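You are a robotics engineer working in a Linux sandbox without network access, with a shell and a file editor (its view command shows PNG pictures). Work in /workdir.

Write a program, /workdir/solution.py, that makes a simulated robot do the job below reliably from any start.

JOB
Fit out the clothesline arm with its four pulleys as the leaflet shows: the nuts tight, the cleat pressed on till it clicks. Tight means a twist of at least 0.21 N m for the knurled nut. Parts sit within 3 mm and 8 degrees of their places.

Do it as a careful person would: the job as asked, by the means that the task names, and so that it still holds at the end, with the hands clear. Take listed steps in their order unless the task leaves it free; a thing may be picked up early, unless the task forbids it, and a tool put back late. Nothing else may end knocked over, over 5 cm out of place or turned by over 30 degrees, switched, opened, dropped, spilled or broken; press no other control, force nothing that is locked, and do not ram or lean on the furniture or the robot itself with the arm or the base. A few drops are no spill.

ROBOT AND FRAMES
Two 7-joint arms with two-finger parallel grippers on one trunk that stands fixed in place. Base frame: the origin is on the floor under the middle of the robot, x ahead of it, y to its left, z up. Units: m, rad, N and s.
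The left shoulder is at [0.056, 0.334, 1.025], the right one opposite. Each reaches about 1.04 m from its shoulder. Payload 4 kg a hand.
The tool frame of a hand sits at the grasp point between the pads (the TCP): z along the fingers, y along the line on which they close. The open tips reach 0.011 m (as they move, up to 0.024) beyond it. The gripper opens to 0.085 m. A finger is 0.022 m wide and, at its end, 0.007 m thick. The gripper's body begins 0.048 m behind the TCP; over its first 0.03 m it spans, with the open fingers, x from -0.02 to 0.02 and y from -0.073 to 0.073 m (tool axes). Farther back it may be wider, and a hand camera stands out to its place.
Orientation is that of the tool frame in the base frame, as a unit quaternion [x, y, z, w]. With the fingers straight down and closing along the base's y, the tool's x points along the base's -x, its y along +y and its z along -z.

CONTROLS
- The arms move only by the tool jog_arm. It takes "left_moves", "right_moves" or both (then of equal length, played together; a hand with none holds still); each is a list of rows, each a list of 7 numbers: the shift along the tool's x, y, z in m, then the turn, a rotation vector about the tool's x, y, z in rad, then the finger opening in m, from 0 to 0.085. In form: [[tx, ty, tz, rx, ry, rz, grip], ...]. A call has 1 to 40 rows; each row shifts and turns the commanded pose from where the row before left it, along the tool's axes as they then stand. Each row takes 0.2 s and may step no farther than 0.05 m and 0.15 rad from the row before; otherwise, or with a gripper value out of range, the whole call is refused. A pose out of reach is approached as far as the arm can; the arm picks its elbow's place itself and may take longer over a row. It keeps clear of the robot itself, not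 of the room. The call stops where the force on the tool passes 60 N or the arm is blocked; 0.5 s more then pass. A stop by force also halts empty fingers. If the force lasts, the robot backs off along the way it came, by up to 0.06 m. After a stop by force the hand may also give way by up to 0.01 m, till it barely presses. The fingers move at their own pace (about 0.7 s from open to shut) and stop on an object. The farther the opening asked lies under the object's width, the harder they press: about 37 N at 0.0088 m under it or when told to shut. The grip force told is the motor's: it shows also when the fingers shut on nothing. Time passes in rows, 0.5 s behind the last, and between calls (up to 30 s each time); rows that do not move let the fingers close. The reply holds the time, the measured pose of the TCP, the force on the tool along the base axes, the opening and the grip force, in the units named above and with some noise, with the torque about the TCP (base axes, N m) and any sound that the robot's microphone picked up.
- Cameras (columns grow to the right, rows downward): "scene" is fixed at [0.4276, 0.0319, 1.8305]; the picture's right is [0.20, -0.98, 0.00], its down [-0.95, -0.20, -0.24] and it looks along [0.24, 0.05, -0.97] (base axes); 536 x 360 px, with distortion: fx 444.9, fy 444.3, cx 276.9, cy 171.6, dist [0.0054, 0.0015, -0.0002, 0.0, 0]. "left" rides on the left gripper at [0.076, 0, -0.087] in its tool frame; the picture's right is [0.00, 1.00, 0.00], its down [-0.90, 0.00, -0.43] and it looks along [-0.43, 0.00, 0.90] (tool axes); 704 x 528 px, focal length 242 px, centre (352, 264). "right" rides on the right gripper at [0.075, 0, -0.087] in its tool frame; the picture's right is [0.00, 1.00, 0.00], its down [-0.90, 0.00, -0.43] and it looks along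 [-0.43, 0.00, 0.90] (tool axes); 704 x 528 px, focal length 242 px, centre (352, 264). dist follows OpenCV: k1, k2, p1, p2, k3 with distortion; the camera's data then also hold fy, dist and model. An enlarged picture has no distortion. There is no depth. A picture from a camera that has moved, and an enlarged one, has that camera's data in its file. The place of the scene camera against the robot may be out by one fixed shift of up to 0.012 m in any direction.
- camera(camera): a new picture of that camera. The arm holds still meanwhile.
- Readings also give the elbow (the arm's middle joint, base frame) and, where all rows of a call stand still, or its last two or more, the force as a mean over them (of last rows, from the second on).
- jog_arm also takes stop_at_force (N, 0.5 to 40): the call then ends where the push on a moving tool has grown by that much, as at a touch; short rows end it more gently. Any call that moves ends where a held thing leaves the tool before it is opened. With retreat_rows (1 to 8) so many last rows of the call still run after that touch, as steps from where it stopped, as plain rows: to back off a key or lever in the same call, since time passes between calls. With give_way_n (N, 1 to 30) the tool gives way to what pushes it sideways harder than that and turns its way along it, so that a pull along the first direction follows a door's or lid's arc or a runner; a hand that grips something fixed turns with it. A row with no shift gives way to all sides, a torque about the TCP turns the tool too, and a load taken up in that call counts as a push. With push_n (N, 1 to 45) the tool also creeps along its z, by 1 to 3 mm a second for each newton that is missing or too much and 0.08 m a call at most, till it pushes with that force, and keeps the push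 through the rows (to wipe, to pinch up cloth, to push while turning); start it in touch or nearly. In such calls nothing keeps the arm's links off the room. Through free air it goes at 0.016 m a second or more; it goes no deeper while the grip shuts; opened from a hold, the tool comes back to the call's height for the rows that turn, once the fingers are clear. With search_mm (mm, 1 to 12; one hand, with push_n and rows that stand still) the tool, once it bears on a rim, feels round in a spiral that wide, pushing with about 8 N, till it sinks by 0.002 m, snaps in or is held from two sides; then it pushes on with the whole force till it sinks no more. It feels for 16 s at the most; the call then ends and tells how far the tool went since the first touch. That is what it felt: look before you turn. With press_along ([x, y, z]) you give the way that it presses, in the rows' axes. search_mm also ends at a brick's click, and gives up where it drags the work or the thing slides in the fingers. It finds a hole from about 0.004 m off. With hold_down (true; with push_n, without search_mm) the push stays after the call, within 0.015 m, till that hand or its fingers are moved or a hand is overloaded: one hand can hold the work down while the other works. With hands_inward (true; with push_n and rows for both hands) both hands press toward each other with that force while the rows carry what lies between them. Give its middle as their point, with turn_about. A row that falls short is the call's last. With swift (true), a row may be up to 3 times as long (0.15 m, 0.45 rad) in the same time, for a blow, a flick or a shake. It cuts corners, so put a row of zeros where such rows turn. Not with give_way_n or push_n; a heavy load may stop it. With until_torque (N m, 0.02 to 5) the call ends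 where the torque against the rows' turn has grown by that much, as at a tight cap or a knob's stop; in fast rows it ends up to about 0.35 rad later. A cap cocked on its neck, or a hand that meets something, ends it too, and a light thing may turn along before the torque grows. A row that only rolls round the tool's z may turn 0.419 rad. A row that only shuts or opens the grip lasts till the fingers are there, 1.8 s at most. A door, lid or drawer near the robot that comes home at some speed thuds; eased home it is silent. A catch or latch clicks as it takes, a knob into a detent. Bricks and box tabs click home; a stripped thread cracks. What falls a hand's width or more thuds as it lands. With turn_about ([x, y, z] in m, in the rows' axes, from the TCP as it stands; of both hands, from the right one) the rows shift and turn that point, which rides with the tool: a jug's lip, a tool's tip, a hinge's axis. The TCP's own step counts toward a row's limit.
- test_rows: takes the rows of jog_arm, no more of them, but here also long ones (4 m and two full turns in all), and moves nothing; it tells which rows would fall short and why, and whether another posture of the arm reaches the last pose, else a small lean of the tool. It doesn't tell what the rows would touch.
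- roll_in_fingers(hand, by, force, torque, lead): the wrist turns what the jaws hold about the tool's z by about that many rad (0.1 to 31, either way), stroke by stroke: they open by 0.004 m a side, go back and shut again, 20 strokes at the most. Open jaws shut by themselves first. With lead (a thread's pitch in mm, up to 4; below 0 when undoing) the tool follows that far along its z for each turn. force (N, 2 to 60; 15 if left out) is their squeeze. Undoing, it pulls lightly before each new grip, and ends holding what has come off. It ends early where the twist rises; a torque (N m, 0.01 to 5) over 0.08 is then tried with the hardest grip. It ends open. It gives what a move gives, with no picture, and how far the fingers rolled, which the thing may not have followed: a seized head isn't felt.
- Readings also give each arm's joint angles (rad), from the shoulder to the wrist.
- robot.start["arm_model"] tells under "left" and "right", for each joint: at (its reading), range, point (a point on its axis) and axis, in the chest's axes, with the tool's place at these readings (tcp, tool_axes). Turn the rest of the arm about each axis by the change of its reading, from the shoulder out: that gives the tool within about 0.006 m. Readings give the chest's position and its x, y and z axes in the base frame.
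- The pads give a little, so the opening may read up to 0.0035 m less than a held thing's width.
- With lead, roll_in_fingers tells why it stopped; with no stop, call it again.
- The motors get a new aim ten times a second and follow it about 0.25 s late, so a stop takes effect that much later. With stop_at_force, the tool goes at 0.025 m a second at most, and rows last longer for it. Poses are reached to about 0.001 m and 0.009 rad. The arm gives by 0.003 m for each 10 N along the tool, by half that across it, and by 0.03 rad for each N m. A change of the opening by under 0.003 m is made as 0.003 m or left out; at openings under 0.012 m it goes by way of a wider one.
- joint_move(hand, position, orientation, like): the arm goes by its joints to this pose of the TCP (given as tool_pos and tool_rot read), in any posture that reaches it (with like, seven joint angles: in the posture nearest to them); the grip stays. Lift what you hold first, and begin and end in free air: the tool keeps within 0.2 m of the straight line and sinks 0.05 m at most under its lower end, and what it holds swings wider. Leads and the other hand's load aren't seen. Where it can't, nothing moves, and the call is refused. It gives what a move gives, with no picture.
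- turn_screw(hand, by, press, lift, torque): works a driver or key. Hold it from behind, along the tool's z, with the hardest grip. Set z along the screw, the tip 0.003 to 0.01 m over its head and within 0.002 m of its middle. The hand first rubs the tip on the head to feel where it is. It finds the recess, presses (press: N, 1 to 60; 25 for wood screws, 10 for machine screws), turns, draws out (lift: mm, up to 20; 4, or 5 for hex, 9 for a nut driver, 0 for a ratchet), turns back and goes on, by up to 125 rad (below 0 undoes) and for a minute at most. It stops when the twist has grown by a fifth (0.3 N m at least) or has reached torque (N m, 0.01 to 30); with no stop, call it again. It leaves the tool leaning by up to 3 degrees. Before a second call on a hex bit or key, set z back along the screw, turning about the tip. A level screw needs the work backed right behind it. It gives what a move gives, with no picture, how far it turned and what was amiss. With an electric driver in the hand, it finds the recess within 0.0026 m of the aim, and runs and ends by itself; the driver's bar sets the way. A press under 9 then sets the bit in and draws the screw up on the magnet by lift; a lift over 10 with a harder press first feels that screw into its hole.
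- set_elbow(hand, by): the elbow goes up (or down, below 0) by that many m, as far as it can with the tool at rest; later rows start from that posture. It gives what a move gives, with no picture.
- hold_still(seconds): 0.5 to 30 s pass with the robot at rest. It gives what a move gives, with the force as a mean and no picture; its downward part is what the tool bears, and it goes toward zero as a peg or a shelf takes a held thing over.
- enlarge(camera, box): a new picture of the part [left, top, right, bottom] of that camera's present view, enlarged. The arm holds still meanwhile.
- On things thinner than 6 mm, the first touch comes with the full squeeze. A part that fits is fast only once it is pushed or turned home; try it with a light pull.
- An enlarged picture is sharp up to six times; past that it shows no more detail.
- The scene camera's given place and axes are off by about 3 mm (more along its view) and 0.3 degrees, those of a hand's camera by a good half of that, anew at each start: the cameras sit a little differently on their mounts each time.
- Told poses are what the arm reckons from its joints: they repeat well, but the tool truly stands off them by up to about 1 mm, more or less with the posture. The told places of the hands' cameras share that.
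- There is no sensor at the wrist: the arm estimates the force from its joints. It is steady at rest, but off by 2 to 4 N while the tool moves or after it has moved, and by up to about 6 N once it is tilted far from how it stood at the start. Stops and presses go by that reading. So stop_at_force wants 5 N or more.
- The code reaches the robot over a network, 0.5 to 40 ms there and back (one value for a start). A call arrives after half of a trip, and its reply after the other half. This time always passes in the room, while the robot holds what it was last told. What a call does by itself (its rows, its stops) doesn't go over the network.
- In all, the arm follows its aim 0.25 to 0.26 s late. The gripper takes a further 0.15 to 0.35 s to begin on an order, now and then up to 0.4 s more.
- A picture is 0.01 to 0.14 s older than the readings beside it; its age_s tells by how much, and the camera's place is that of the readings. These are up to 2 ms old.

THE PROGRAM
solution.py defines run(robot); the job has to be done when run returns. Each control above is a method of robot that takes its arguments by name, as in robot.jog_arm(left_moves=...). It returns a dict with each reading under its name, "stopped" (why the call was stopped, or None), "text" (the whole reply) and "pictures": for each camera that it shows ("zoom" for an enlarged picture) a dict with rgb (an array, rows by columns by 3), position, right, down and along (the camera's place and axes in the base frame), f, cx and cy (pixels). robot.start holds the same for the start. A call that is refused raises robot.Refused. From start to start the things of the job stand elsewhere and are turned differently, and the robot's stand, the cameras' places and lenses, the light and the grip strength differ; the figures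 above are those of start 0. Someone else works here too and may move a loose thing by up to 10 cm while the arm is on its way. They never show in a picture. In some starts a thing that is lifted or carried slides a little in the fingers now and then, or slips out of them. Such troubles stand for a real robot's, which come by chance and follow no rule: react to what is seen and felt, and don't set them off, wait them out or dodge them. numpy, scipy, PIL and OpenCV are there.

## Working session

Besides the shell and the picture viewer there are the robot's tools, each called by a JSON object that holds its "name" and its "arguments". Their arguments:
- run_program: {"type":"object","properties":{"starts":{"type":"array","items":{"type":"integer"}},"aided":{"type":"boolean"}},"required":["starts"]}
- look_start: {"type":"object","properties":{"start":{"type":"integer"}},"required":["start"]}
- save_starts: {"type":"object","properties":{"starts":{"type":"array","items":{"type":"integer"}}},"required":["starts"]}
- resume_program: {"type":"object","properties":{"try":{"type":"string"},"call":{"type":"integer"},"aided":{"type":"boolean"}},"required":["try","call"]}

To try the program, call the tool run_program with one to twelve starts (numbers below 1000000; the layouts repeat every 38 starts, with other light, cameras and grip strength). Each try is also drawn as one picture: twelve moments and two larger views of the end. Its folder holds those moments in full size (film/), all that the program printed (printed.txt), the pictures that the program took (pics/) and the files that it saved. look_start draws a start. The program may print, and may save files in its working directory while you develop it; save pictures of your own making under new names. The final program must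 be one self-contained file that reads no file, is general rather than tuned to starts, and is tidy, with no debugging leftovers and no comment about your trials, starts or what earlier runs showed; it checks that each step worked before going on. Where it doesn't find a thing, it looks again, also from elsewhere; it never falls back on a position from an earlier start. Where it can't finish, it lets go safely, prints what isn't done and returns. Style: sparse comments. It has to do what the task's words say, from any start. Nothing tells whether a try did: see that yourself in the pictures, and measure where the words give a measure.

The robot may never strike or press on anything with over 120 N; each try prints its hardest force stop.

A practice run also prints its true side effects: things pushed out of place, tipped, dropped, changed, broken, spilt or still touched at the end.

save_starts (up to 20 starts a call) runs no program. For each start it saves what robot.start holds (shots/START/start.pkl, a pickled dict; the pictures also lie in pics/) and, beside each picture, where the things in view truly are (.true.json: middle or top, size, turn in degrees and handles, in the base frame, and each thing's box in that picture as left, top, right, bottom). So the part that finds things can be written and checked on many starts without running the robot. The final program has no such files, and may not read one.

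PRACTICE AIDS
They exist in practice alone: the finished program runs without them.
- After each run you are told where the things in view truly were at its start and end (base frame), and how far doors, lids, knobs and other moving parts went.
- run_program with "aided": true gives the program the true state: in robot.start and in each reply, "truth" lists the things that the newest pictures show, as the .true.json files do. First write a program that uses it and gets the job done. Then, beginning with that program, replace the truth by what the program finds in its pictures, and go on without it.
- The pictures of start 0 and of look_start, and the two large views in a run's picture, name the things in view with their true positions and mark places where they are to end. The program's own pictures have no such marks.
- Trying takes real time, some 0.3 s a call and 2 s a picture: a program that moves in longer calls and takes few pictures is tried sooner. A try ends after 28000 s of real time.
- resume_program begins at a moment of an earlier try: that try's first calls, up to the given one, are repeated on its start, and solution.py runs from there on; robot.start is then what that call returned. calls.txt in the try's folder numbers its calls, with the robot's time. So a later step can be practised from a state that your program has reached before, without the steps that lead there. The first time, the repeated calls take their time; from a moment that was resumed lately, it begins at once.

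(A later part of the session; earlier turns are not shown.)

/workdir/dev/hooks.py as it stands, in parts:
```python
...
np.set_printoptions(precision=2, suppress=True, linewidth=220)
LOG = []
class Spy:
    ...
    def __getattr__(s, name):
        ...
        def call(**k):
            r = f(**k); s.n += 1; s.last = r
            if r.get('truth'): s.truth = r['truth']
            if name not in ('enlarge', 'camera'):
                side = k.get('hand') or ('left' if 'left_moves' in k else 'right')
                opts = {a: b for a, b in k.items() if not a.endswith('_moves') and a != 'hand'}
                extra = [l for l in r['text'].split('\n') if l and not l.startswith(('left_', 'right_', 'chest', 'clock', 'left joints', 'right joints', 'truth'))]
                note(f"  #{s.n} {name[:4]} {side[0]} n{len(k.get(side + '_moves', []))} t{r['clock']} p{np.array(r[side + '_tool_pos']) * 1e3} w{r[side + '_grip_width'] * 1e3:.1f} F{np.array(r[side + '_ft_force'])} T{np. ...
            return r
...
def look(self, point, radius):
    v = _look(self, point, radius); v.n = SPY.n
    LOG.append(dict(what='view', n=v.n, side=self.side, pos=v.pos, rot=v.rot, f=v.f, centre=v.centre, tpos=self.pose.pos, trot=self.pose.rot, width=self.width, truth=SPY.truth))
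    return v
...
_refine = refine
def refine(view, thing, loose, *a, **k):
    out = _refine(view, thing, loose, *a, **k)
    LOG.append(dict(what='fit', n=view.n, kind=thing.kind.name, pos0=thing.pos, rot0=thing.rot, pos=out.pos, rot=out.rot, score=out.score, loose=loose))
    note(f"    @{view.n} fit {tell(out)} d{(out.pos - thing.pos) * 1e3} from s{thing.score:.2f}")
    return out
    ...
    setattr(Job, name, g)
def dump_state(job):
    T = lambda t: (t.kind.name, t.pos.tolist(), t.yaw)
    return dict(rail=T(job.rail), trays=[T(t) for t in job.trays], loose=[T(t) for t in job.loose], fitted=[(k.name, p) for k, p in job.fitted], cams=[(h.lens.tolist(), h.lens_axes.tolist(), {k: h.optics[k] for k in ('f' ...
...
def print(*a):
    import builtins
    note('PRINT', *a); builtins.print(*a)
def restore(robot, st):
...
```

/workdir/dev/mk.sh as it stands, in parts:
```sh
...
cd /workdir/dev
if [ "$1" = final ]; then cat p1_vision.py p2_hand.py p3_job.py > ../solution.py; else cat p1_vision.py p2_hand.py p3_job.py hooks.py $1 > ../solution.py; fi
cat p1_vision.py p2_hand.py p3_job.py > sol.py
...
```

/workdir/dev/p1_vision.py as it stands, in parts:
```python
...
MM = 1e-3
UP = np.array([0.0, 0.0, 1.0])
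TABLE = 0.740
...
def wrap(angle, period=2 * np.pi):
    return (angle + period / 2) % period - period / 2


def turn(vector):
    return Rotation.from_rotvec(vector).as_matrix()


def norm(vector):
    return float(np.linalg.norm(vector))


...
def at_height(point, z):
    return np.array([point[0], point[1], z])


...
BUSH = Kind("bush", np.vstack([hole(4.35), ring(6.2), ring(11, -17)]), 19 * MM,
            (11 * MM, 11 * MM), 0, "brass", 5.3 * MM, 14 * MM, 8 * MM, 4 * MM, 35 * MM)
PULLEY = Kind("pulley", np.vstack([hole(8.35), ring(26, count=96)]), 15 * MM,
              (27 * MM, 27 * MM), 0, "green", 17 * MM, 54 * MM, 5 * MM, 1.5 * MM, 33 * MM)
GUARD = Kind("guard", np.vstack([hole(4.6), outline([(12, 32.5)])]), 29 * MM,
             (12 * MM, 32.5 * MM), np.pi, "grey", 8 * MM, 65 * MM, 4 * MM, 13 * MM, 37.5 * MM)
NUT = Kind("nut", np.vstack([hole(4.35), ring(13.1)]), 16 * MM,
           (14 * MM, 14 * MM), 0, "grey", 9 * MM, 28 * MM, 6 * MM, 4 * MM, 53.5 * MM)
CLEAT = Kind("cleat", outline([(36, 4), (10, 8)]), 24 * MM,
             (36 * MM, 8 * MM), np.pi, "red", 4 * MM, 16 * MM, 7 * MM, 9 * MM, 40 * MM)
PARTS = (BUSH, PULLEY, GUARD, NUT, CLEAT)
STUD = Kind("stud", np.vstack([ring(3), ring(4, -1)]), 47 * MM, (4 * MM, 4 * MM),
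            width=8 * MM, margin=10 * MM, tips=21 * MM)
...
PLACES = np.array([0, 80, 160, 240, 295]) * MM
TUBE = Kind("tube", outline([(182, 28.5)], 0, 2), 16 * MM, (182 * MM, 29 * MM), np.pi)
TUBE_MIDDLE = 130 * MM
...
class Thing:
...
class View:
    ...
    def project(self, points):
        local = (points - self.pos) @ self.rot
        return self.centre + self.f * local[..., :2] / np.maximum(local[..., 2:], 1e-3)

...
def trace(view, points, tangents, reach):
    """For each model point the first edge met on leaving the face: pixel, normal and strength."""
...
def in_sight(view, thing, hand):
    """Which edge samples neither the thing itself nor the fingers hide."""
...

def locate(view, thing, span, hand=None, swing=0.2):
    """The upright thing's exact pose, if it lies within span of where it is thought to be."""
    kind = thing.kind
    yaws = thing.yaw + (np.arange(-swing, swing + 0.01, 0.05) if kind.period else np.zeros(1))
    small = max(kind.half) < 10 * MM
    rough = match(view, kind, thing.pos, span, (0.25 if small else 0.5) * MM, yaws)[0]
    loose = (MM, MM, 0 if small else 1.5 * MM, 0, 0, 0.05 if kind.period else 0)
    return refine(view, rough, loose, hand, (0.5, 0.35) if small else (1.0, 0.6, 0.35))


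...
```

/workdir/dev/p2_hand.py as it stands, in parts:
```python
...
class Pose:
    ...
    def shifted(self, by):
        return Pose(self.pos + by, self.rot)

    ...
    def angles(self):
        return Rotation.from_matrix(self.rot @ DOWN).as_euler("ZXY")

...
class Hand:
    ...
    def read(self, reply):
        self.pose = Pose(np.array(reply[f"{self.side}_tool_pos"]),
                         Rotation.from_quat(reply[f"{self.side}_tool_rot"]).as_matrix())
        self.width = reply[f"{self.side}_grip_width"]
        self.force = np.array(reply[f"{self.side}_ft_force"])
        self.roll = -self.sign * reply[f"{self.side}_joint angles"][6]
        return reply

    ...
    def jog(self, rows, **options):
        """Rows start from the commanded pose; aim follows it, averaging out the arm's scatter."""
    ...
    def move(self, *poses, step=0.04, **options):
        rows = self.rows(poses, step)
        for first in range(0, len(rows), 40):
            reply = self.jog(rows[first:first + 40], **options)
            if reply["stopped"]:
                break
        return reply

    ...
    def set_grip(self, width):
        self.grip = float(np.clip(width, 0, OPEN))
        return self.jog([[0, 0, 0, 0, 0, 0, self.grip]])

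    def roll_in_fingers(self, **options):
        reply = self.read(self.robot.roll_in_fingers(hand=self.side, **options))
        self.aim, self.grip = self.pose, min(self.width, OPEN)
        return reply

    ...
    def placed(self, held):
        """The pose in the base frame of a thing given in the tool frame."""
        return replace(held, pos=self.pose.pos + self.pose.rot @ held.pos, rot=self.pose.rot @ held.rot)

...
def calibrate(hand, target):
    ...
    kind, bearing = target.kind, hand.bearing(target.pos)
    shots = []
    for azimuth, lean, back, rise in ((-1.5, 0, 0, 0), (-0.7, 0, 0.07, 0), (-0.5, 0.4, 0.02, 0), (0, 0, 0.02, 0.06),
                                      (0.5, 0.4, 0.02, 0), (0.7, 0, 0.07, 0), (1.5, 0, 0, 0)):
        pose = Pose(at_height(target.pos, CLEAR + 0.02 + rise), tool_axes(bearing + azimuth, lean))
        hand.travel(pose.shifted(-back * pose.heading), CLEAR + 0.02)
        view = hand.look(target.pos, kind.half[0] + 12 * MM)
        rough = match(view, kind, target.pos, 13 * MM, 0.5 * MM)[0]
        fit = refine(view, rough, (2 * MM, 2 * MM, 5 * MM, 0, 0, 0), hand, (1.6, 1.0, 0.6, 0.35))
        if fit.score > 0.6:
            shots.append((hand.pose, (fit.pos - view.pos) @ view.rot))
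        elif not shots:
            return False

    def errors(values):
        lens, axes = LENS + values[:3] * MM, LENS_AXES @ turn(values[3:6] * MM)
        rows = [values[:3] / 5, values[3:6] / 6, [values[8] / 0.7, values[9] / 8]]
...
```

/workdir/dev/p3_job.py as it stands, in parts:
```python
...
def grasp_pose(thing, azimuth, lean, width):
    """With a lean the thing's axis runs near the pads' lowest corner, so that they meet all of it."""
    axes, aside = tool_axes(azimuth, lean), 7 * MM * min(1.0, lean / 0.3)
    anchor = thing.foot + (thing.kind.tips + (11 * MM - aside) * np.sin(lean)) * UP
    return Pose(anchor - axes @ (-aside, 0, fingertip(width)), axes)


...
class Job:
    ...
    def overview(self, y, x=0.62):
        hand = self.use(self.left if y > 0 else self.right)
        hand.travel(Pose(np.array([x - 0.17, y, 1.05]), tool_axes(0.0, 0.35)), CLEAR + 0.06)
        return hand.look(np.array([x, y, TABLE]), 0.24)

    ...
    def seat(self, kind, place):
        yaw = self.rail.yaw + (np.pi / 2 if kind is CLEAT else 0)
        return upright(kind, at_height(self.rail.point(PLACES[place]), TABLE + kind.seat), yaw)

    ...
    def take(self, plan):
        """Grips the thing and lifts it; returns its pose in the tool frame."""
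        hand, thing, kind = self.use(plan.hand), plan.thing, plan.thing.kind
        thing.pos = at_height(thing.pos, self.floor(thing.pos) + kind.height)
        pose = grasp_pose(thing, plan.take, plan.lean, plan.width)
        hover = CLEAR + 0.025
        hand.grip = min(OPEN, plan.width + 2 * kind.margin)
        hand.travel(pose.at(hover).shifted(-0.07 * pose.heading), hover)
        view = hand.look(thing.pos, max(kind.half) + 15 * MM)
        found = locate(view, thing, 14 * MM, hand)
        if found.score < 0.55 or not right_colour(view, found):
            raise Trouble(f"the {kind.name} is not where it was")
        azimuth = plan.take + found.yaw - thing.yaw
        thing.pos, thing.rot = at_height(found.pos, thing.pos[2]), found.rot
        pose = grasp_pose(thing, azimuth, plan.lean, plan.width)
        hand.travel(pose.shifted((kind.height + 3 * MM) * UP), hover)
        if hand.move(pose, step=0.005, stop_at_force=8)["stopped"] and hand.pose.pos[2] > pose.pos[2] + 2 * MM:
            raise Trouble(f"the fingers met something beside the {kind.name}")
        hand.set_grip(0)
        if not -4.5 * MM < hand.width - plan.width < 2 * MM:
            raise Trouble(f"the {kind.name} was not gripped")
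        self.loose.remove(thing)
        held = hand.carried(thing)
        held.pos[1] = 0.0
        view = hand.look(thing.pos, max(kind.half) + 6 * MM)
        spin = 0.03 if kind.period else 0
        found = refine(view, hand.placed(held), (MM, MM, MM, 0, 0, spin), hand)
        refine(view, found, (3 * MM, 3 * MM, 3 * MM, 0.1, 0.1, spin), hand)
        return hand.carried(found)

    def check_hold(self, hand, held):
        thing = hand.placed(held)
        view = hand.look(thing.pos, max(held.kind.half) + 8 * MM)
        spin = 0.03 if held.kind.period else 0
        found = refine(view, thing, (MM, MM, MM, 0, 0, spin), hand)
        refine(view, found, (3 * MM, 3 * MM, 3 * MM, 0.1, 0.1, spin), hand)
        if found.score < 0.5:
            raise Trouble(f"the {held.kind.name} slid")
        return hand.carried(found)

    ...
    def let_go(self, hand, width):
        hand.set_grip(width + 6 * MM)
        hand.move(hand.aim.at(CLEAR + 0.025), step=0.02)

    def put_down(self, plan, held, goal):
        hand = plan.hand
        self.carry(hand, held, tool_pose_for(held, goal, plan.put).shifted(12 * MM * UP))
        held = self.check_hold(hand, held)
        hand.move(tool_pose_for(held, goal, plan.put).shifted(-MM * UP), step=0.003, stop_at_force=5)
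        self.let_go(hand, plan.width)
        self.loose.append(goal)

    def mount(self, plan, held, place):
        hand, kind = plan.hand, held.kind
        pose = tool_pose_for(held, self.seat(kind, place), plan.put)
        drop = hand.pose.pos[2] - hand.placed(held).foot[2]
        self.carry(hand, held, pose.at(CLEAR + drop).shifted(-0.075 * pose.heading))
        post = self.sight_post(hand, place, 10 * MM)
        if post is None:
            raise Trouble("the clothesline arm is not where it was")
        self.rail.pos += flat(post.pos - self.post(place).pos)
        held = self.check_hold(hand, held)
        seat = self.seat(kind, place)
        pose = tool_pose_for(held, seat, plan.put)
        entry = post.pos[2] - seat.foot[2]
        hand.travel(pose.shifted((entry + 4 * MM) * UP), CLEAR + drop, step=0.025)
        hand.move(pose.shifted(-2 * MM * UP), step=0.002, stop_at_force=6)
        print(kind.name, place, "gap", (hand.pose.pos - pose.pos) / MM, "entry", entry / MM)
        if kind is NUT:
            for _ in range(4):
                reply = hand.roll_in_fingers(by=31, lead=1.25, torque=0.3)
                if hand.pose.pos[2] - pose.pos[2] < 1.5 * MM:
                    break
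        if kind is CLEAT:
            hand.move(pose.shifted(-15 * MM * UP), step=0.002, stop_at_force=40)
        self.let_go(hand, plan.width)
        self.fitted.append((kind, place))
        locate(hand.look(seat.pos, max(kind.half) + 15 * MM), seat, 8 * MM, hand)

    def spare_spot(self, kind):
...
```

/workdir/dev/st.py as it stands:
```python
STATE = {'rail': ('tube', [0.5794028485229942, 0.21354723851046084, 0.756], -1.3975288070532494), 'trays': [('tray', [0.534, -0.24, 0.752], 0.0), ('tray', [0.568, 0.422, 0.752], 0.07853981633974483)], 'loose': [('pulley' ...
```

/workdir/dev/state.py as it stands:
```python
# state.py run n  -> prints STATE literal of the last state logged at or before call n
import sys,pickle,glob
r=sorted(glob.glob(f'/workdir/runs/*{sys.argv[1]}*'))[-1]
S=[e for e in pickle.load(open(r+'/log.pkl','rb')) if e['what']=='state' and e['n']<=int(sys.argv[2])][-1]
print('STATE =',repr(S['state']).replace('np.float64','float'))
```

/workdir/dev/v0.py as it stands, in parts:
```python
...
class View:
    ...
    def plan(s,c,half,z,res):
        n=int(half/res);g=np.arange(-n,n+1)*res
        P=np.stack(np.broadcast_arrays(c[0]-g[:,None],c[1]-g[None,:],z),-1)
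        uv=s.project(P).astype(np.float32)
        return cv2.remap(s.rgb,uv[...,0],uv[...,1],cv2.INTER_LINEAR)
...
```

```bash
cd /workdir/dev; python3 - <<'E'
s=open('p1_vision.py').read()
i=s.index("def refine(");j=s.index("def locate(")
s=s[:i]+'''def refine(view, thing, shift, tilt=(0, 0), hand=None, size=0.007, reaches=(1.0, 0.6, 0.35)):
    """Fits the thing's edges to the picture.

    shift (mm) and tilt (rad) tell how far the pose may be off along and about the thing's
    axes, size how far its apparent size may be. The result's score is the share of its edges
    that the picture bears out.
    """
    loose = np.array([*np.multiply(shift, MM), *tilt, 0.03 if thing.kind.period else 0, size])
    free = loose > 0

    def posed(values, points):
        change = np.zeros(7)
        change[free] = values * loose[free]
        pose = Thing(thing.kind, thing.pos + thing.rot @ change[:3], thing.rot @ turn(change[3:6]))
        return pose, pose.pos + (1 + change[6]) * points @ pose.rot.T

    values, fit = np.zeros(free.sum()), thing
    to_mm = norm(thing.pos - view.pos) / view.f / MM
    for reach in reaches:
        edges = thing.kind.edges[in_sight(view, fit, hand)]
        if len(edges) < 0.3 * len(thing.kind.edges):
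            return replace(fit, score=0.0)
        pixels, across, strength = trace(view, posed(values, edges[:, :3])[1], edges[:, 3:] @ fit.rot.T, reach * MM)
        weight = np.minimum(strength / 0.04, 1.0) * 40 / np.sqrt(len(edges))

        def gaps(values):
            return to_mm * np.sum((view.project(posed(values, edges[:, :3])[1]) - pixels) * across, axis=1)

        for _ in range(3):
            trust = weight / np.sqrt(1 + (gaps(values) / (0.3 * reach)) ** 2)
            values = least_squares(lambda v: np.r_[trust * gaps(v), v], values, method="lm").x
        fit = posed(values, edges[:, :3])[0]
    close = np.abs(gaps(values)) < max(0.2, 0.8 * to_mm)
    fit.score = float(np.mean(close & (strength > 0.018)))
    return fit


'''+s[j:]
s=s.replace('''    loose = (MM, MM, 0 if small else 1.5 * MM, 0, 0, 0.05 if kind.period else 0)
    return refine(view, rough, loose, hand, (0.5, 0.35) if small else (1.0, 0.6, 0.35))
''','''    if small:
        return refine(view, rough, (1, 1, 0), hand=hand, size=0.03, reaches=(0.5, 0.35))
    return refine(view, rough, (2, 2, 0.5), hand=hand)
''')
s=s.replace("8 * MM, 4 * MM, 35 * MM)","8 * MM, 4 * MM, 37 * MM)").replace("1.5 * MM, 33 * MM)","1.5 * MM, 35 * MM)").replace("13 * MM, 37.5 * MM)","13 * MM, 39.5 * MM)").replace("4 * MM, 53.5 * MM)","4 * MM, 55.5 * MM)")
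s=s.replace('"red", 4 * MM, 16 * MM, 7 * MM, 9 * MM, 40 * MM)','"red", 4 * MM, 19 * MM, 6 * MM, 9 * MM, 42 * MM)').replace("0, 2), 16 * MM, (182","0, 2), 18 * MM, (182")
open('p1_vision.py','w').write(s)
s=open('p2_hand.py').read()
s=s.replace("refine(view, rough, (2 * MM, 2 * MM, 5 * MM, 0, 0, 0), hand, (1.6, 1.0, 0.6, 0.35))","refine(view, rough, (10, 10, 15), hand=hand, size=0, reaches=(1.6, 1.0, 0.6, 0.35))")
s=s.replace('''    def roll_in_fingers(''','''    def twist(self, angle, rate=0.41, **options):
        count = int(np.ceil(abs(angle) / rate))
        return self.jog([[0, 0, 0, 0, 0, angle / count, self.grip]] * count, **options)

    def roll_in_fingers(''')
open('p2_hand.py','w').write(s)
s=open('p3_job.py').read()
s=s.replace('''        spin = 0.03 if kind.period else 0
        found = refine(view, hand.placed(held), (MM, MM, MM, 0, 0, spin), hand)
        refine(view, found, (3 * MM, 3 * MM, 3 * MM, 0.1, 0.1, spin), hand)
''','''        found = refine(view, hand.placed(held), (0.7, 0.7, 0.5), hand=hand)
''').replace('''        spin = 0.03 if held.kind.period else 0
        found = refine(view, thing, (MM, MM, MM, 0, 0, spin), hand)
        refine(view, found, (3 * MM, 3 * MM, 3 * MM, 0.1, 0.1, spin), hand)
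''','''        found = refine(view, thing, (0.3, 0.3, 1), hand=hand)
        refine(view, found, (3, 3, 3), (0.1, 0.1), hand)
''')
i=s.index("        if kind is NUT:\n            for _");j=s.index("        self.let_go(hand, plan.width)\n        self.fitted")
s=s[:i]+'''        if kind is NUT:
            self.screw(hand, seat)
        elif kind is CLEAT:
            for force in (15, 25, 40):
                hand.move(pose.shifted(-15 * MM * UP), step=0.002, stop_at_force=force)
                print("press", force, (hand.pose.pos - pose.pos) / MM)
        else:
            for force in (12, 20, 30):
                hand.move(pose.shifted(-12 * MM * UP), step=0.003, stop_at_force=force)
                print("press", force, (hand.pose.pos - pose.pos) / MM)
'''+s[j:]
s=s.replace('''        locate(hand.look(seat.pos, max(kind.half) + 15 * MM), seat, 8 * MM, hand)
''','''        view = hand.look(seat.pos, max(kind.half) + 15 * MM)
        refine(view, seat, (0.4, 0.4, 3), hand=hand, reaches=(1.6, 1.0, 0.6, 0.35))

    def screw(self, hand, seat):
        nut = replace(seat, pos=at_height(seat.pos, TABLE + STUD.height + NUT.height - MM))
        bearing = hand.bearing(seat.pos)
        hand.twist(2.4 + wrap(hand.aim.angles[0] - bearing), until_torque=0.15)
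        for stroke in range(12):
            hand.set_grip(NUT.width + 7 * MM)
            view = hand.look(nut.pos, 0.022)
            nut = refine(view, nut, (0.3, 0.3, 2), hand=hand, reaches=(1.6, 1.0, 0.6, 0.35))
            print("nut above seat", (nut.pos - seat.pos) / MM)
            if nut.pos[2] - seat.pos[2] < 1.8 * MM:
                break
            hand.twist(-4.8)
            hand.move(grasp_pose(replace(nut, pos=at_height(seat.pos, nut.pos[2])), bearing + 2.4, 0, NUT.width))
            hand.set_grip(NUT.width - 3 * MM)
            hand.jog([[0, 0, MM, 0, 0, 0, hand.grip]])
            hand.twist(4.8, until_torque=0.15)
            nut.pos[2] -= 0.8 * MM
        hand.twist(-3.6)
        for _ in range(3):
            reply = hand.roll_in_fingers(by=31, lead=1.25, torque=0.3)
            refine(hand.look(nut.pos, 0.04), seat, (0.3, 0.3, 2), hand=hand, reaches=(1.6, 1.0, 0.6, 0.35))
            if "twist" in reply["text"]:
                break
''')
open('p3_job.py','w').write(s)
s=open('hooks.py').read()
s=s.replace("t{r['clock']} p","t{r['clock']} r{time.time() - T0:.0f} p").replace("LOG = []","LOG = []; T0 = time.time()")
s=s.replace("{r['stopped'] or ''} {extra or ''}","{(r['stopped'] or '')[:90]} {[l[:200] for l in extra if l != r['stopped']] or ''}")
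s=s.replace("def dump_state(job):","def dump_state(job):\n    global T_")
open('hooks.py','w').write(s)
E
python3 state.py 009_start7 100 > st.py; cat > x3.py <<'E'
def exp(robot):
    job = restore(robot, STATE); job.rail.pos[2] = 0.758
    for kind, place in ((PULLEY, 1), (GUARD, 1), (CLEAT, 4), (NUT, 1)):
        job.fit(kind, place)
    job.overview(0.06)
DEV = exp
E
./mk.sh "st.py x3.py"
```

```text
(no output)
```

{"name": "resume_program", "arguments": {"try": "runs/009_start7", "call": 100}}

```text
start 7: the program ran to its end; ended at 399 s after 138 calls; force stops 0; side effects: none; picture: runs/011_start7/film.png
truly, at the start (base frame, m): clothesline arm middle [0.601, 0.088, 0.77], turned -80.0 degrees; pulley bush middle [0.48, 0.497, 0.753], turned -86.0 degrees; line pulley middle [0.638, 0.477, 0.751], turned -86.0 degrees; line guard middle [0.6, -0.159, 0.758], turned -90.0 degrees; pulley bush middle [0.484, 0.443, 0.753], turned -86.0 degrees; line pulley middle [0.645, 0.378, 0.751], turned -86.0 degrees; line guard middle [0.6, -0.213, 0.758], turned -90.0 degrees; pulley bush middle [0.488, 0.389, 0.753], turned -86.0 degrees; line pulley middle [0.552, 0.471, 0.751], turned -86.0 degrees; line guard middle [0.6, -0.267, 0.758], turned -90.0 degrees; pulley bush middle [0.492, 0.336, 0.753], turned -86.0 degrees; line pulley middle [0.559, 0.371, 0.751], turned -86.0 degrees; line guard middle [0.6, -0.321, 0.758], turned -90.0 degrees; knurled nut middle [0.517, -0.159, 0.752], turned -90.0 degrees; knurled nut middle [0.517, -0.213, 0.752], turned -90.0 degrees; knurled nut middle [0.517, -0.267, 0.752], turned -90.0 degrees
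truly, at the end (base frame, m): clothesline arm middle [0.601, 0.089, 0.77], turned -80.0 degrees; pulley bush middle [0.607, 0.058, 0.768], turned 136.0 degrees; line pulley middle [0.638, 0.477, 0.751], turned -86.0 degrees; line guard middle [0.593, 0.137, 0.765], turned -80.0 degrees; pulley bush middle [0.579, 0.215, 0.768], turned -115.0 degrees; line pulley middle [0.645, 0.378, 0.751], turned -86.0 degrees; line guard middle [0.6, -0.213, 0.758], turned -90.0 degrees; pulley bush middle [0.593, 0.136, 0.767], turned -114.0 degrees; line pulley middle [0.552, 0.471, 0.751], turned -86.0 degrees; line guard middle [0.6, -0.267, 0.758], turned -90.0 degrees; pulley bush middle [0.621, -0.021, 0.768], turned -48.0 degrees; line pulley middle [0.594, 0.136, 0.767], turned -111.0 degrees; line guard middle [0.6, -0.321, 0.758], turned -90.0 degrees; knurled nut middle [0.593, 0.136, 0.788], turned -167.0 degrees; knurled nut middle [0.517, -0.213, 0.752], turned -90.0 degrees; knurled nut middle [0.517, -0.267, 0.752], turned -90.0 degrees
pulley 1 gap [ 0.24 -0.61 14.56] entry 27.000000000000025
press 12 [ 0.14 -0.71  9.86]
press 20 [ 0.64 -0.91 -0.04]
press 30 [ 0.64 -0.91 -0.14]
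guard 1 gap [-0.22  0.25  0.38] entry 36.500000000000085
press 12 [-0.12  0.35  0.38]
press 20 [0.08 0.35 0.28]
press 30 [-0.12  1.45 -5.12]
cleat 4 gap [-0.3   0.7   0.04] entry 10.000000000000009
press 15 [-0.2   0.7  -0.06]
press 25 [-0.4   0.7  -1.26]
press 40 [ 0.4   0.6  -4.06]
nut 1 gap [-0.98  0.02  7.08] entry 7.500000000000062
nut above seat [-0.06 -0.1   5.82]
nut above seat [-0.38 -0.13  6.57]
nut above seat [-0.28 -0.2   5.46]
nut above seat [-0.39  0.16  4.83]
nut above seat [-0.66  0.25  4.2 ]
nut above seat [-0.46  0.68  2.81]
nut above seat [-0.07  0.6   3.93]
nut above seat [0.32 0.25 3.62]
nut above seat [0.28 0.51 1.93]
nut above seat [-0.03  0.46  1.42]
```

```bash
cd /workdir; grep -vE "^  #[0-9]+ jog_.*q7 [-0-9.]+ *$" $(ls -d runs/*_start7 | tail -1)/notes.txt | cut -c1-330
```

```text
FIT [0] pulley 1
TAKE [0] left pulley [560. 371. 759.] yaw 0.0 tilt 0.0 s0.00 lean 0.00 cross False take 0.07 put -0.36 cost 1.2
    @2 fit pulley [559.9  371.41 759.02] yaw 0.0 tilt 0.0 s0.91 d[ 0.4  -0.09  0.02] from s0.74
  #4 jog_ l n4 t149.0 r173 p[560.3 371.5 766. ] w64.0 F[0.1 2.3 0.3] T[-0.16 -0.09  0.06] q6 0.68 q7 -0.02 {'stop_at_force': 8}  
    @6 fit pulley [559.48 371.56 759.15] yaw 0.0 tilt 0.0 s0.87 d[-0.41  0.09  0.15] from s0.00
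  -> pulley [-0.74 -0.12  7.14] yaw 4.1 tilt 0.2 s0.87 [3.14 0.11 0.01]
MOUNT [6] left pulley [559.9  371.41 759.  ] yaw 0.0 tilt 0.0 s0.00 lean 0.00 cross False take 0.07 put -0.36 cost 1.2 pulley [-0.74 -0.12  7.14] yaw 4.1 tilt 0.2 s0.87 1
    @8 fit stud [593.33 135.08 787.  ] yaw -80.1 tilt 0.0 s0.85 d[-0.11  0.09  0.  ] from s0.77
CHECK_HOLD [8]  pulley [-0.74 -0.12  7.14] yaw 4.1 tilt 0.2 s0.87
    @9 fit pulley [523.45 161.31 822.46] yaw -24.3 tilt 0.4 s0.92 d[-0.    0.01  0.01] from s0.87
    @9 fit pulley [523.55 161.29 822.62] yaw -24.3 tilt 0.1 s0.92 d[ 0.1  -0.02  0.16] from s0.92
  -> pulley [-0.75 -0.13  7.14] yaw 4.1 tilt 0.2 s0.92 [-3.14 -0.11 -0.01]
  #11 jog_ l n17 t158.0 r191 p[594.2 134.1 796.7] w54.0 F[1.  1.6 0.1] T[-0.23  0.17  0.  ] q6 0.92 q7 -0.08 {'stop_at_force': 6} stopped in row 11 (left hand): the force on the tool changed by as much as was asked; the  
PRINT pulley 1 gap [ 0.24 -0.61 14.56] entry 27.000000000000025
  #12 jog_ l n9 t159.6 r195 p[594.1 134.  792. ] w54.0 F[ 1.   2.2 -0.6] T[-0.25  0.2   0.  ] q6 0.90 q7 -0.08 {'stop_at_force': 12} stopped in row 6 (left hand): the force on the tool changed by as much as was asked; the c 
PRINT press 12 [ 0.14 -0.71  9.86]
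  #13 jog_ l n8 t162.0 r202 p[594.6 133.8 782.1] w54.0 F[-0.7  1.5  0. ] T[-0.11  0.02  0.05] q6 0.88 q7 -0.08 {'stop_at_force': 20} stopped in row 8 (left hand): the force on the tool changed by as much as was asked; the c 
PRINT press 20 [ 0.64 -0.91 -0.04]
  #14 jog_ l n5 t163.5 r209 p[594.6 133.8 782. ] w54.0 F[-5.3  2.2 19.1] T[-0.08  0.17  0.05] q6 0.87 q7 -0.08 {'stop_at_force': 30}  
PRINT press 30 [ 0.64 -0.91 -0.14]
    @17 fit pulley [593.39 134.36 774.13] yaw -80.1 tilt 0.0 s0.84 d[ 0.06 -0.72 -0.87] from s0.00
FIT [17] guard 1
TAKE [17] right guard [ 600. -160.  773.] yaw 88.0 tilt 0.0 s0.00 lean 0.10 cross False take 1.54 put 1.74 cost 1.6
    @20 fit guard [ 600.02 -158.65  773.  ] yaw 90.2 tilt 0.0 s0.95 d[ 0.02 -0.15  0.  ] from s0.92
  #22 jog_ r n7 t176.7 r224 p[ 599.5 -158.3  775.6] w73.2 F[-0.8  0.7  2.4] T[-0.47 -0.18  0.19] q6 1.03 q7 0.73 {'stop_at_force': 8}  
    @24 fit guard [ 599.17 -158.32  772.83] yaw 89.9 tilt 0.0 s1.00 d[-0.44  0.33 -0.17] from s0.00
  -> guard [-0.36 -0.43  3.25] yaw 0.3 tilt 5.9 s1.00 [-3.14 -0.01 -0.16]
MOUNT [24] right guard [ 600.02 -158.65  773.  ] yaw 90.2 tilt 0.0 s0.00 lean 0.10 cross False take 1.54 put 1.74 cost 1.6 guard [-0.36 -0.43  3.25] yaw 0.3 tilt 5.9 s1.00 1
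    @26 fit stud [592.52 135.59 787.  ] yaw -80.1 tilt 0.0 s0.92 d[-0.06  0.01  0.  ] from s0.83
CHECK_HOLD [26]  guard [-0.36 -0.43  3.25] yaw 0.3 tilt 5.9 s1.00
    @27 fit guard [606.41  61.25 836.98] yaw 99.6 tilt 0.3 s0.89 d[ 0.01 -0.07 -0.05] from s1.00
    @27 fit guard [606.4   61.25 837.01] yaw 99.3 tilt 0.5 s0.90 d[-0.01  0.    0.03] from s0.89
  -> guard [-0.43 -0.43  3.29] yaw 0.4 tilt 5.9 s0.89 [-3.14 -0.01 -0.16]
  #29 jog_ r n22 t188.0 r247 p[592.7 136.  783.2] w65.2 F[0.4 1.5 4.4] T[-0.48  0.25  0.02] q6 1.33 q7 0.80 {'stop_at_force': 6}  
PRINT guard 1 gap [-0.22  0.25  0.38] entry 36.500000000000085
  #30 jog_ r n4 t189.5 r252 p[592.8 136.1 783.2] w65.2 F[1.  2.3 2.3] T[-0.52  0.33 -0.01] q6 1.34 q7 0.80 {'stop_at_force': 12} stopped in row 4 (right hand): the force on the tool changed by as much as was asked; the  
PRINT press 12 [-0.12  0.35  0.38]
  #31 jog_ r n5 t191.1 r257 p[593.  136.1 783.1] w65.2 F[-3.9  0.  17.9] T[-0.79  0.29 -0.02] q6 1.33 q7 0.79 {'stop_at_force': 20}  
PRINT press 20 [0.08 0.35 0.28]
  #32 jog_ r n5 t192.6 r263 p[592.8 137.2 777.7] w65.2 F[-6.9 -2.9 27.4] T[-0.78  0.22  0.05] q6 1.33 q7 0.80 {'stop_at_force': 30}  
PRINT press 30 [-0.12  1.45 -5.12]
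    @35 fit guard [592.94 136.06 779.  ] yaw -79.8 tilt 0.0 s0.81 d[ 0.42  0.47 -0.5 ] from s0.00
FIT [35] cleat 4
TAKE [35] right cleat [ 457. -241.  768.] yaw 92.0 tilt 0.0 s0.00 lean 0.00 cross False take 1.61 put 0.17 cost 0.4
    @37 fit cleat [ 457.09 -239.54  767.58] yaw 90.2 tilt 0.0 s0.94 d[ 0.09  0.46 -0.42] from s0.79
  #39 jog_ r n6 t203.0 r278 p[ 457.8 -239.7  776.7] w31.2 F[-0.2  0.1  1.1] T[-0.12 -0.02 -0.06] q6 0.78 q7 0.51 {'stop_at_force': 8}  
    @41 fit cleat [ 458.27 -239.94  766.68] yaw 90.0 tilt 0.0 s0.86 d[-0.06 -0.4  -1.32] from s0.00
  -> cleat [ 0.16 -0.06 10.02] yaw 0.2 tilt 0.2 s0.86 [-3.14 -0.01 -0.  ]
MOUNT [41] right cleat [ 457.09 -239.54  768.  ] yaw 90.2 tilt 0.0 s0.00 lean 0.00 cross False take 1.61 put 0.17 cost 0.4 cleat [ 0.16 -0.06 10.02] yaw 0.2 tilt 0.2 s0.86 4
    @43 fit peg [630.31 -75.24 768.  ] yaw -79.8 tilt 0.0 s0.77 d[-0.03 -0.05  0.  ] from s0.85
CHECK_HOLD [43]  cleat [ 0.16 -0.06 10.02] yaw 0.2 tilt 0.2 s0.86
    @44 fit cleat [555.03 -89.27 832.34] yaw 11.1 tilt 0.2 s0.80 d[-0.14  0.2   0.16] from s0.86
    @44 fit cleat [554.39 -89.36 831.53] yaw 11.0 tilt 3.6 s0.87 d[-0.64 -0.09 -0.81] from s0.80
  -> cleat [ 0.05 -0.28  9.86] yaw -0.8 tilt 0.2 s0.80 [-3.14  0.02  0.  ]
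  #46 jog_ r n9 t212.3 r297 p[630.  -74.8 791.9] w18.8 F[ 0.6 -0.1  1.6] T[-0.38  0.09 -0.02] q6 1.12 q7 -0.55 {'stop_at_force': 6} stopped in row 9 (right hand): the force on the tool changed by as much as was asked; the  
PRINT cleat 4 gap [-0.3   0.7   0.04] entry 10.000000000000009
  #47 jog_ r n8 t214.2 r304 p[630.1 -74.8 791.8] w18.8 F[ 0.1 -0.1  1.5] T[-0.35  0.14 -0.16] q6 1.12 q7 -0.55 {'stop_at_force': 15} stopped in row 7 (right hand): the force on the tool changed by as much as was asked; the  
PRINT press 15 [-0.2   0.7  -0.06]
  #48 jog_ r n8 t216.3 r312 p[629.9 -74.8 790.6] w18.8 F[-6.9 -2.7 22.5] T[-0.19  0.2   0.09] q6 1.11 q7 -0.55 {'stop_at_force': 25}  ['heard: snap']
PRINT press 25 [-0.4   0.7  -1.26]
  #49 jog_ r n7 t218.3 r319 p[630.7 -74.9 787.8] w18.8 F[-13.1  -4.9  37.7] T[-0.21  0.12  0.07] q6 1.09 q7 -0.55 {'stop_at_force': 40}  
PRINT press 40 [ 0.4   0.6  -4.06]
    @52 fit cleat [630.1  -74.6  781.28] yaw 9.7 tilt 0.0 s0.72 d[-0.21  0.65 -0.72] from s0.00
FIT [52] nut 1
TAKE [52] left nut [ 517. -160.  760.] yaw 0.0 tilt 0.0 s0.00 lean 0.00 cross False take -1.52 put -0.35 cost 0.1
    @55 fit nut [ 516.65 -160.01  759.96] yaw 0.0 tilt 0.0 s0.99 d[ 0.15 -0.01 -0.04] from s0.75
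  #57 jog_ l n4 t231.8 r337 p[ 516.2 -159.4  770.8] w39.5 F[ 0.3  3.  -0.3] T[-0.34 -0.01 -0.1 ] q6 1.20 q7 0.54 {'stop_at_force': 8}  
    @59 fit nut [ 516.3  -159.45  760.07] yaw 0.0 tilt 0.0 s0.99 d[0.07 0.58 0.07] from s0.00
  -> nut [ 0.08 -0.1  11.03] yaw -87.1 tilt 0.2 s0.99 [ 2.28 -2.16 -0.  ]
MOUNT [59] left nut [ 516.65 -160.01  760.  ] yaw 0.0 tilt 0.0 s0.00 lean 0.00 cross False take -1.52 put -0.35 cost 0.1 nut [ 0.08 -0.1  11.03] yaw -87.1 tilt 0.2 s0.99 1
    @61 fit stud [593.32 134.97 787.  ] yaw -80.1 tilt 0.0 s0.94 d[ 0.08 -0.07  0.  ] from s0.60
CHECK_HOLD [61]  nut [ 0.08 -0.1  11.03] yaw -87.1 tilt 0.2 s0.99
    @62 fit nut [522.69 162.17 823.18] yaw 67.2 tilt 0.2 s0.98 d[-0.05  0.02 -0.09] from s0.99
    @62 fit nut [522.54 162.23 822.97] yaw 67.2 tilt 0.4 s0.98 d[-0.16  0.06 -0.21] from s0.98
  -> nut [ 0.03 -0.1  11.12] yaw -87.1 tilt 0.2 s0.98 [ 2.28 -2.16 -0.  ]
  #64 jog_ l n7 t240.0 r355 p[592.3 134.9 813.7] w27.9 F[-1.2  2.8  0.9] T[-0.18 -0.19  0.05] q6 0.96 q7 -0.09 {'stop_at_force': 6} stopped in row 5 (left hand): the force on the tool changed by as much as was asked; the c 
PRINT nut 1 gap [-0.98  0.02  7.08] entry 7.500000000000062
  #65 jog_ l n6 t243.2 r367 p[592.7 135.  813.3] w27.9 F[-4.4  1.7 -1.7] T[-0.03 -0.42 -0.04] q6 1.36 q7 1.72 {'until_torque': 0.15}  
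    @67 fit nut [593.26 134.87 801.32] yaw -80.1 tilt 0.0 s1.00 d[-0.06 -0.1  -0.68] from s0.00
PRINT nut above seat [-0.06 -0.1   5.82]
  #72 jog_ l n12 t252.8 r388 p[593.1 134.7 813.4] w27.6 F[-1.8  2.2  0.3] T[-0.24 -0.04  0.02] q6 1.00 q7 -1.31 {'until_torque': 0.15} stopped in row 3 (left hand): the torque grew by the amount asked; the commanded pose is n 
    @74 fit nut [592.94 134.84 802.07] yaw -80.1 tilt 0.0 s0.97 d[-0.32 -0.02  1.56] from s1.00
PRINT nut above seat [-0.38 -0.13  6.57]
  #75 jog_ l n12 t256.5 r393 p[591.4 133.7 812.6] w34.8 F[-1.4  1.9 -2. ] T[-0.15 -0.13 -0.1 ] q6 1.73 q7 -3.06   ['left hand out of reach, approached as far as the arm can: row 6 (row 6: joint 7 at its end (1 is at the shoulder); short by 0.002 m and 0.14 rad)']
  #79 jog_ l n12 t266.5 r420 p[593.1 135.4 812. ] w27.2 F[-1.1  3.1 -1. ] T[-0.15 -0.16 -0.02] q6 1.19 q7 1.82 {'until_torque': 0.15}  
    @81 fit nut [593.04 134.77 800.96] yaw -80.1 tilt 0.0 s1.00 d[ 0.1  -0.08 -0.31] from s0.97
PRINT nut above seat [-0.28 -0.2   5.46]
  #86 jog_ l n12 t283.1 r466 p[592.7 135.  811.6] w27.2 F[0.4 2.1 0.5] T[-0.06 -0.03 -0.06] q6 1.21 q7 1.56 {'until_torque': 0.15} stopped in row 12 (left hand): the torque grew by the amount asked; the commanded pose is  
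    @88 fit nut [592.93 135.13 800.33] yaw -80.1 tilt 0.0 s0.98 d[-0.11  0.36  0.17] from s1.00
PRINT nut above seat [-0.39  0.16  4.83]
  #93 jog_ l n12 t293.1 r488 p[592.9 135.3 812.4] w27.6 F[-2.3  2.3  1.2] T[-0.17 -0.2   0.03] q6 0.97 q7 -1.18 {'until_torque': 0.15} stopped in row 3 (left hand): the torque grew by the amount asked; the commanded pose is n 
    @95 fit nut [592.65 135.22 799.7 ] yaw -80.1 tilt 0.0 s0.97 d[-0.27  0.09  0.17] from s0.98
PRINT nut above seat [-0.66  0.25  4.2 ]
  #96 jog_ l n12 t298.2 r495 p[592.1 134.  812.3] w34.8 F[-0.3  2.2 -2.1] T[-0.03 -0.02 -0.09] q6 1.78 q7 -3.06   ['left hand out of reach, approached as far as the arm can: row 7 (row 7: joint 7 at its end (1 is at the shoulder); short by 0.001 m and 0.297 rad)']
  #100 jog_ l n12 t306.3 r516 p[593.  135.5 809.7] w27.6 F[-0.6  1.8 -0.8] T[-0.17  0.01 -0.06] q6 0.96 q7 -0.05 {'until_torque': 0.15} stopped in row 6 (left hand): the torque grew by the amount asked; the commanded pose is n 
    @102 fit nut [592.86 135.65 798.31] yaw -80.1 tilt 0.0 s0.96 d[ 0.21  0.43 -0.59] from s0.97
PRINT nut above seat [-0.46  0.68  2.81]
  #103 jog_ l n12 t312.6 r524 p[592.8 135.5 809.3] w34.8 F[-0.4  3.3  0.3] T[-0.29  0.   -0.05] q6 1.83 q7 -3.06   ['left hand out of reach, approached as far as the arm can: row 10 (row 10: joint 7 at its end (1 is at the shoulder); short by 0.0 m and 0.367 rad)']
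  #107 jog_ l n12 t318.5 r537 p[593.4 135.5 811.2] w27.2 F[0.4 1.5 1.4] T[-0.06  0.01 -0.08] q6 1.62 q7 -1.40 {'until_torque': 0.15} stopped in row 2 (left hand): the torque grew by the amount asked; the commanded pose is n 
    @109 fit nut [593.24 135.57 799.43] yaw -80.1 tilt 0.0 s1.00 d[ 0.39 -0.08  1.92] from s0.96
PRINT nut above seat [-0.07  0.6   3.93]
  #110 jog_ l n12 t323.2 r544 p[592.7 134.8 810.6] w35.5 F[ 0.   2.3 -1.2] T[-0.32 -0.02 -0.06] q6 1.85 q7 -3.06   ['left hand out of reach, approached as far as the arm can: row 5 (row 5: joint 7 at its end (1 is at the shoulder); short by 0.001 m and 0.314 rad)']
  #114 jog_ l n12 t333.7 r574 p[593.  135.3 810.7] w27.2 F[-2.5  3.2  0.2] T[-0.23 -0.1  -0.05] q6 1.19 q7 1.81 {'until_torque': 0.15}  
    @116 fit nut [593.64 135.22 799.12] yaw -80.1 tilt 0.0 s1.00 d[ 0.39 -0.35  0.48] from s1.00
PRINT nut above seat [0.32 0.25 3.62]
  #121 jog_ l n12 t347.1 r612 p[593.  135.4 809.7] w27.2 F[-2.9  2.9  1. ] T[-0.2   0.06 -0.01] q6 1.19 q7 1.82 {'until_torque': 0.15}  
    @123 fit nut [593.59 135.48 797.43] yaw -80.1 tilt 0.0 s1.00 d[-0.04  0.25 -0.89] from s1.00
PRINT nut above seat [0.28 0.51 1.93]
  #128 jog_ l n12 t360.2 r649 p[593.1 135.4 807.8] w27.2 F[-0.9  1.8 -0.6] T[-0.19 -0.11 -0.06] q6 0.94 q7 0.45 {'until_torque': 0.15} stopped in row 8 (left hand): the torque grew by the amount asked; the commanded pose is n 
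    @130 fit nut [593.28 135.43 796.92] yaw -80.1 tilt 0.0 s0.97 d[-0.31 -0.05  0.29] from s1.00
PRINT nut above seat [-0.03  0.46  1.42]
  #132 roll l n0 t395.0 r751 p[593.5 135.5 806.4] w41.2 F[ 0.   3.2 -0.2] T[-0.37  0.01 -0.03] q6 1.02 q7 0.07 {'by': 31, 'lead': 1.25, 'torque': 0.3} the twist at the wrist rose to the torque asked for ['fingers rolled: 5.62', 'strokes: 4', 'stopped: the twist at the wrist rose to the torque asked for']
    @133 fit nut [593.19 135.71 796.07] yaw -80.1 tilt 0.0 s0.95 d[-0.13  0.73  0.57] from s0.00
    @136 fit nut [593.06 135.71 796.31] yaw -80.1 tilt 0.0 s0.97 d[-0.25  0.73  0.81] from s0.00
cpu 2.127846806
```

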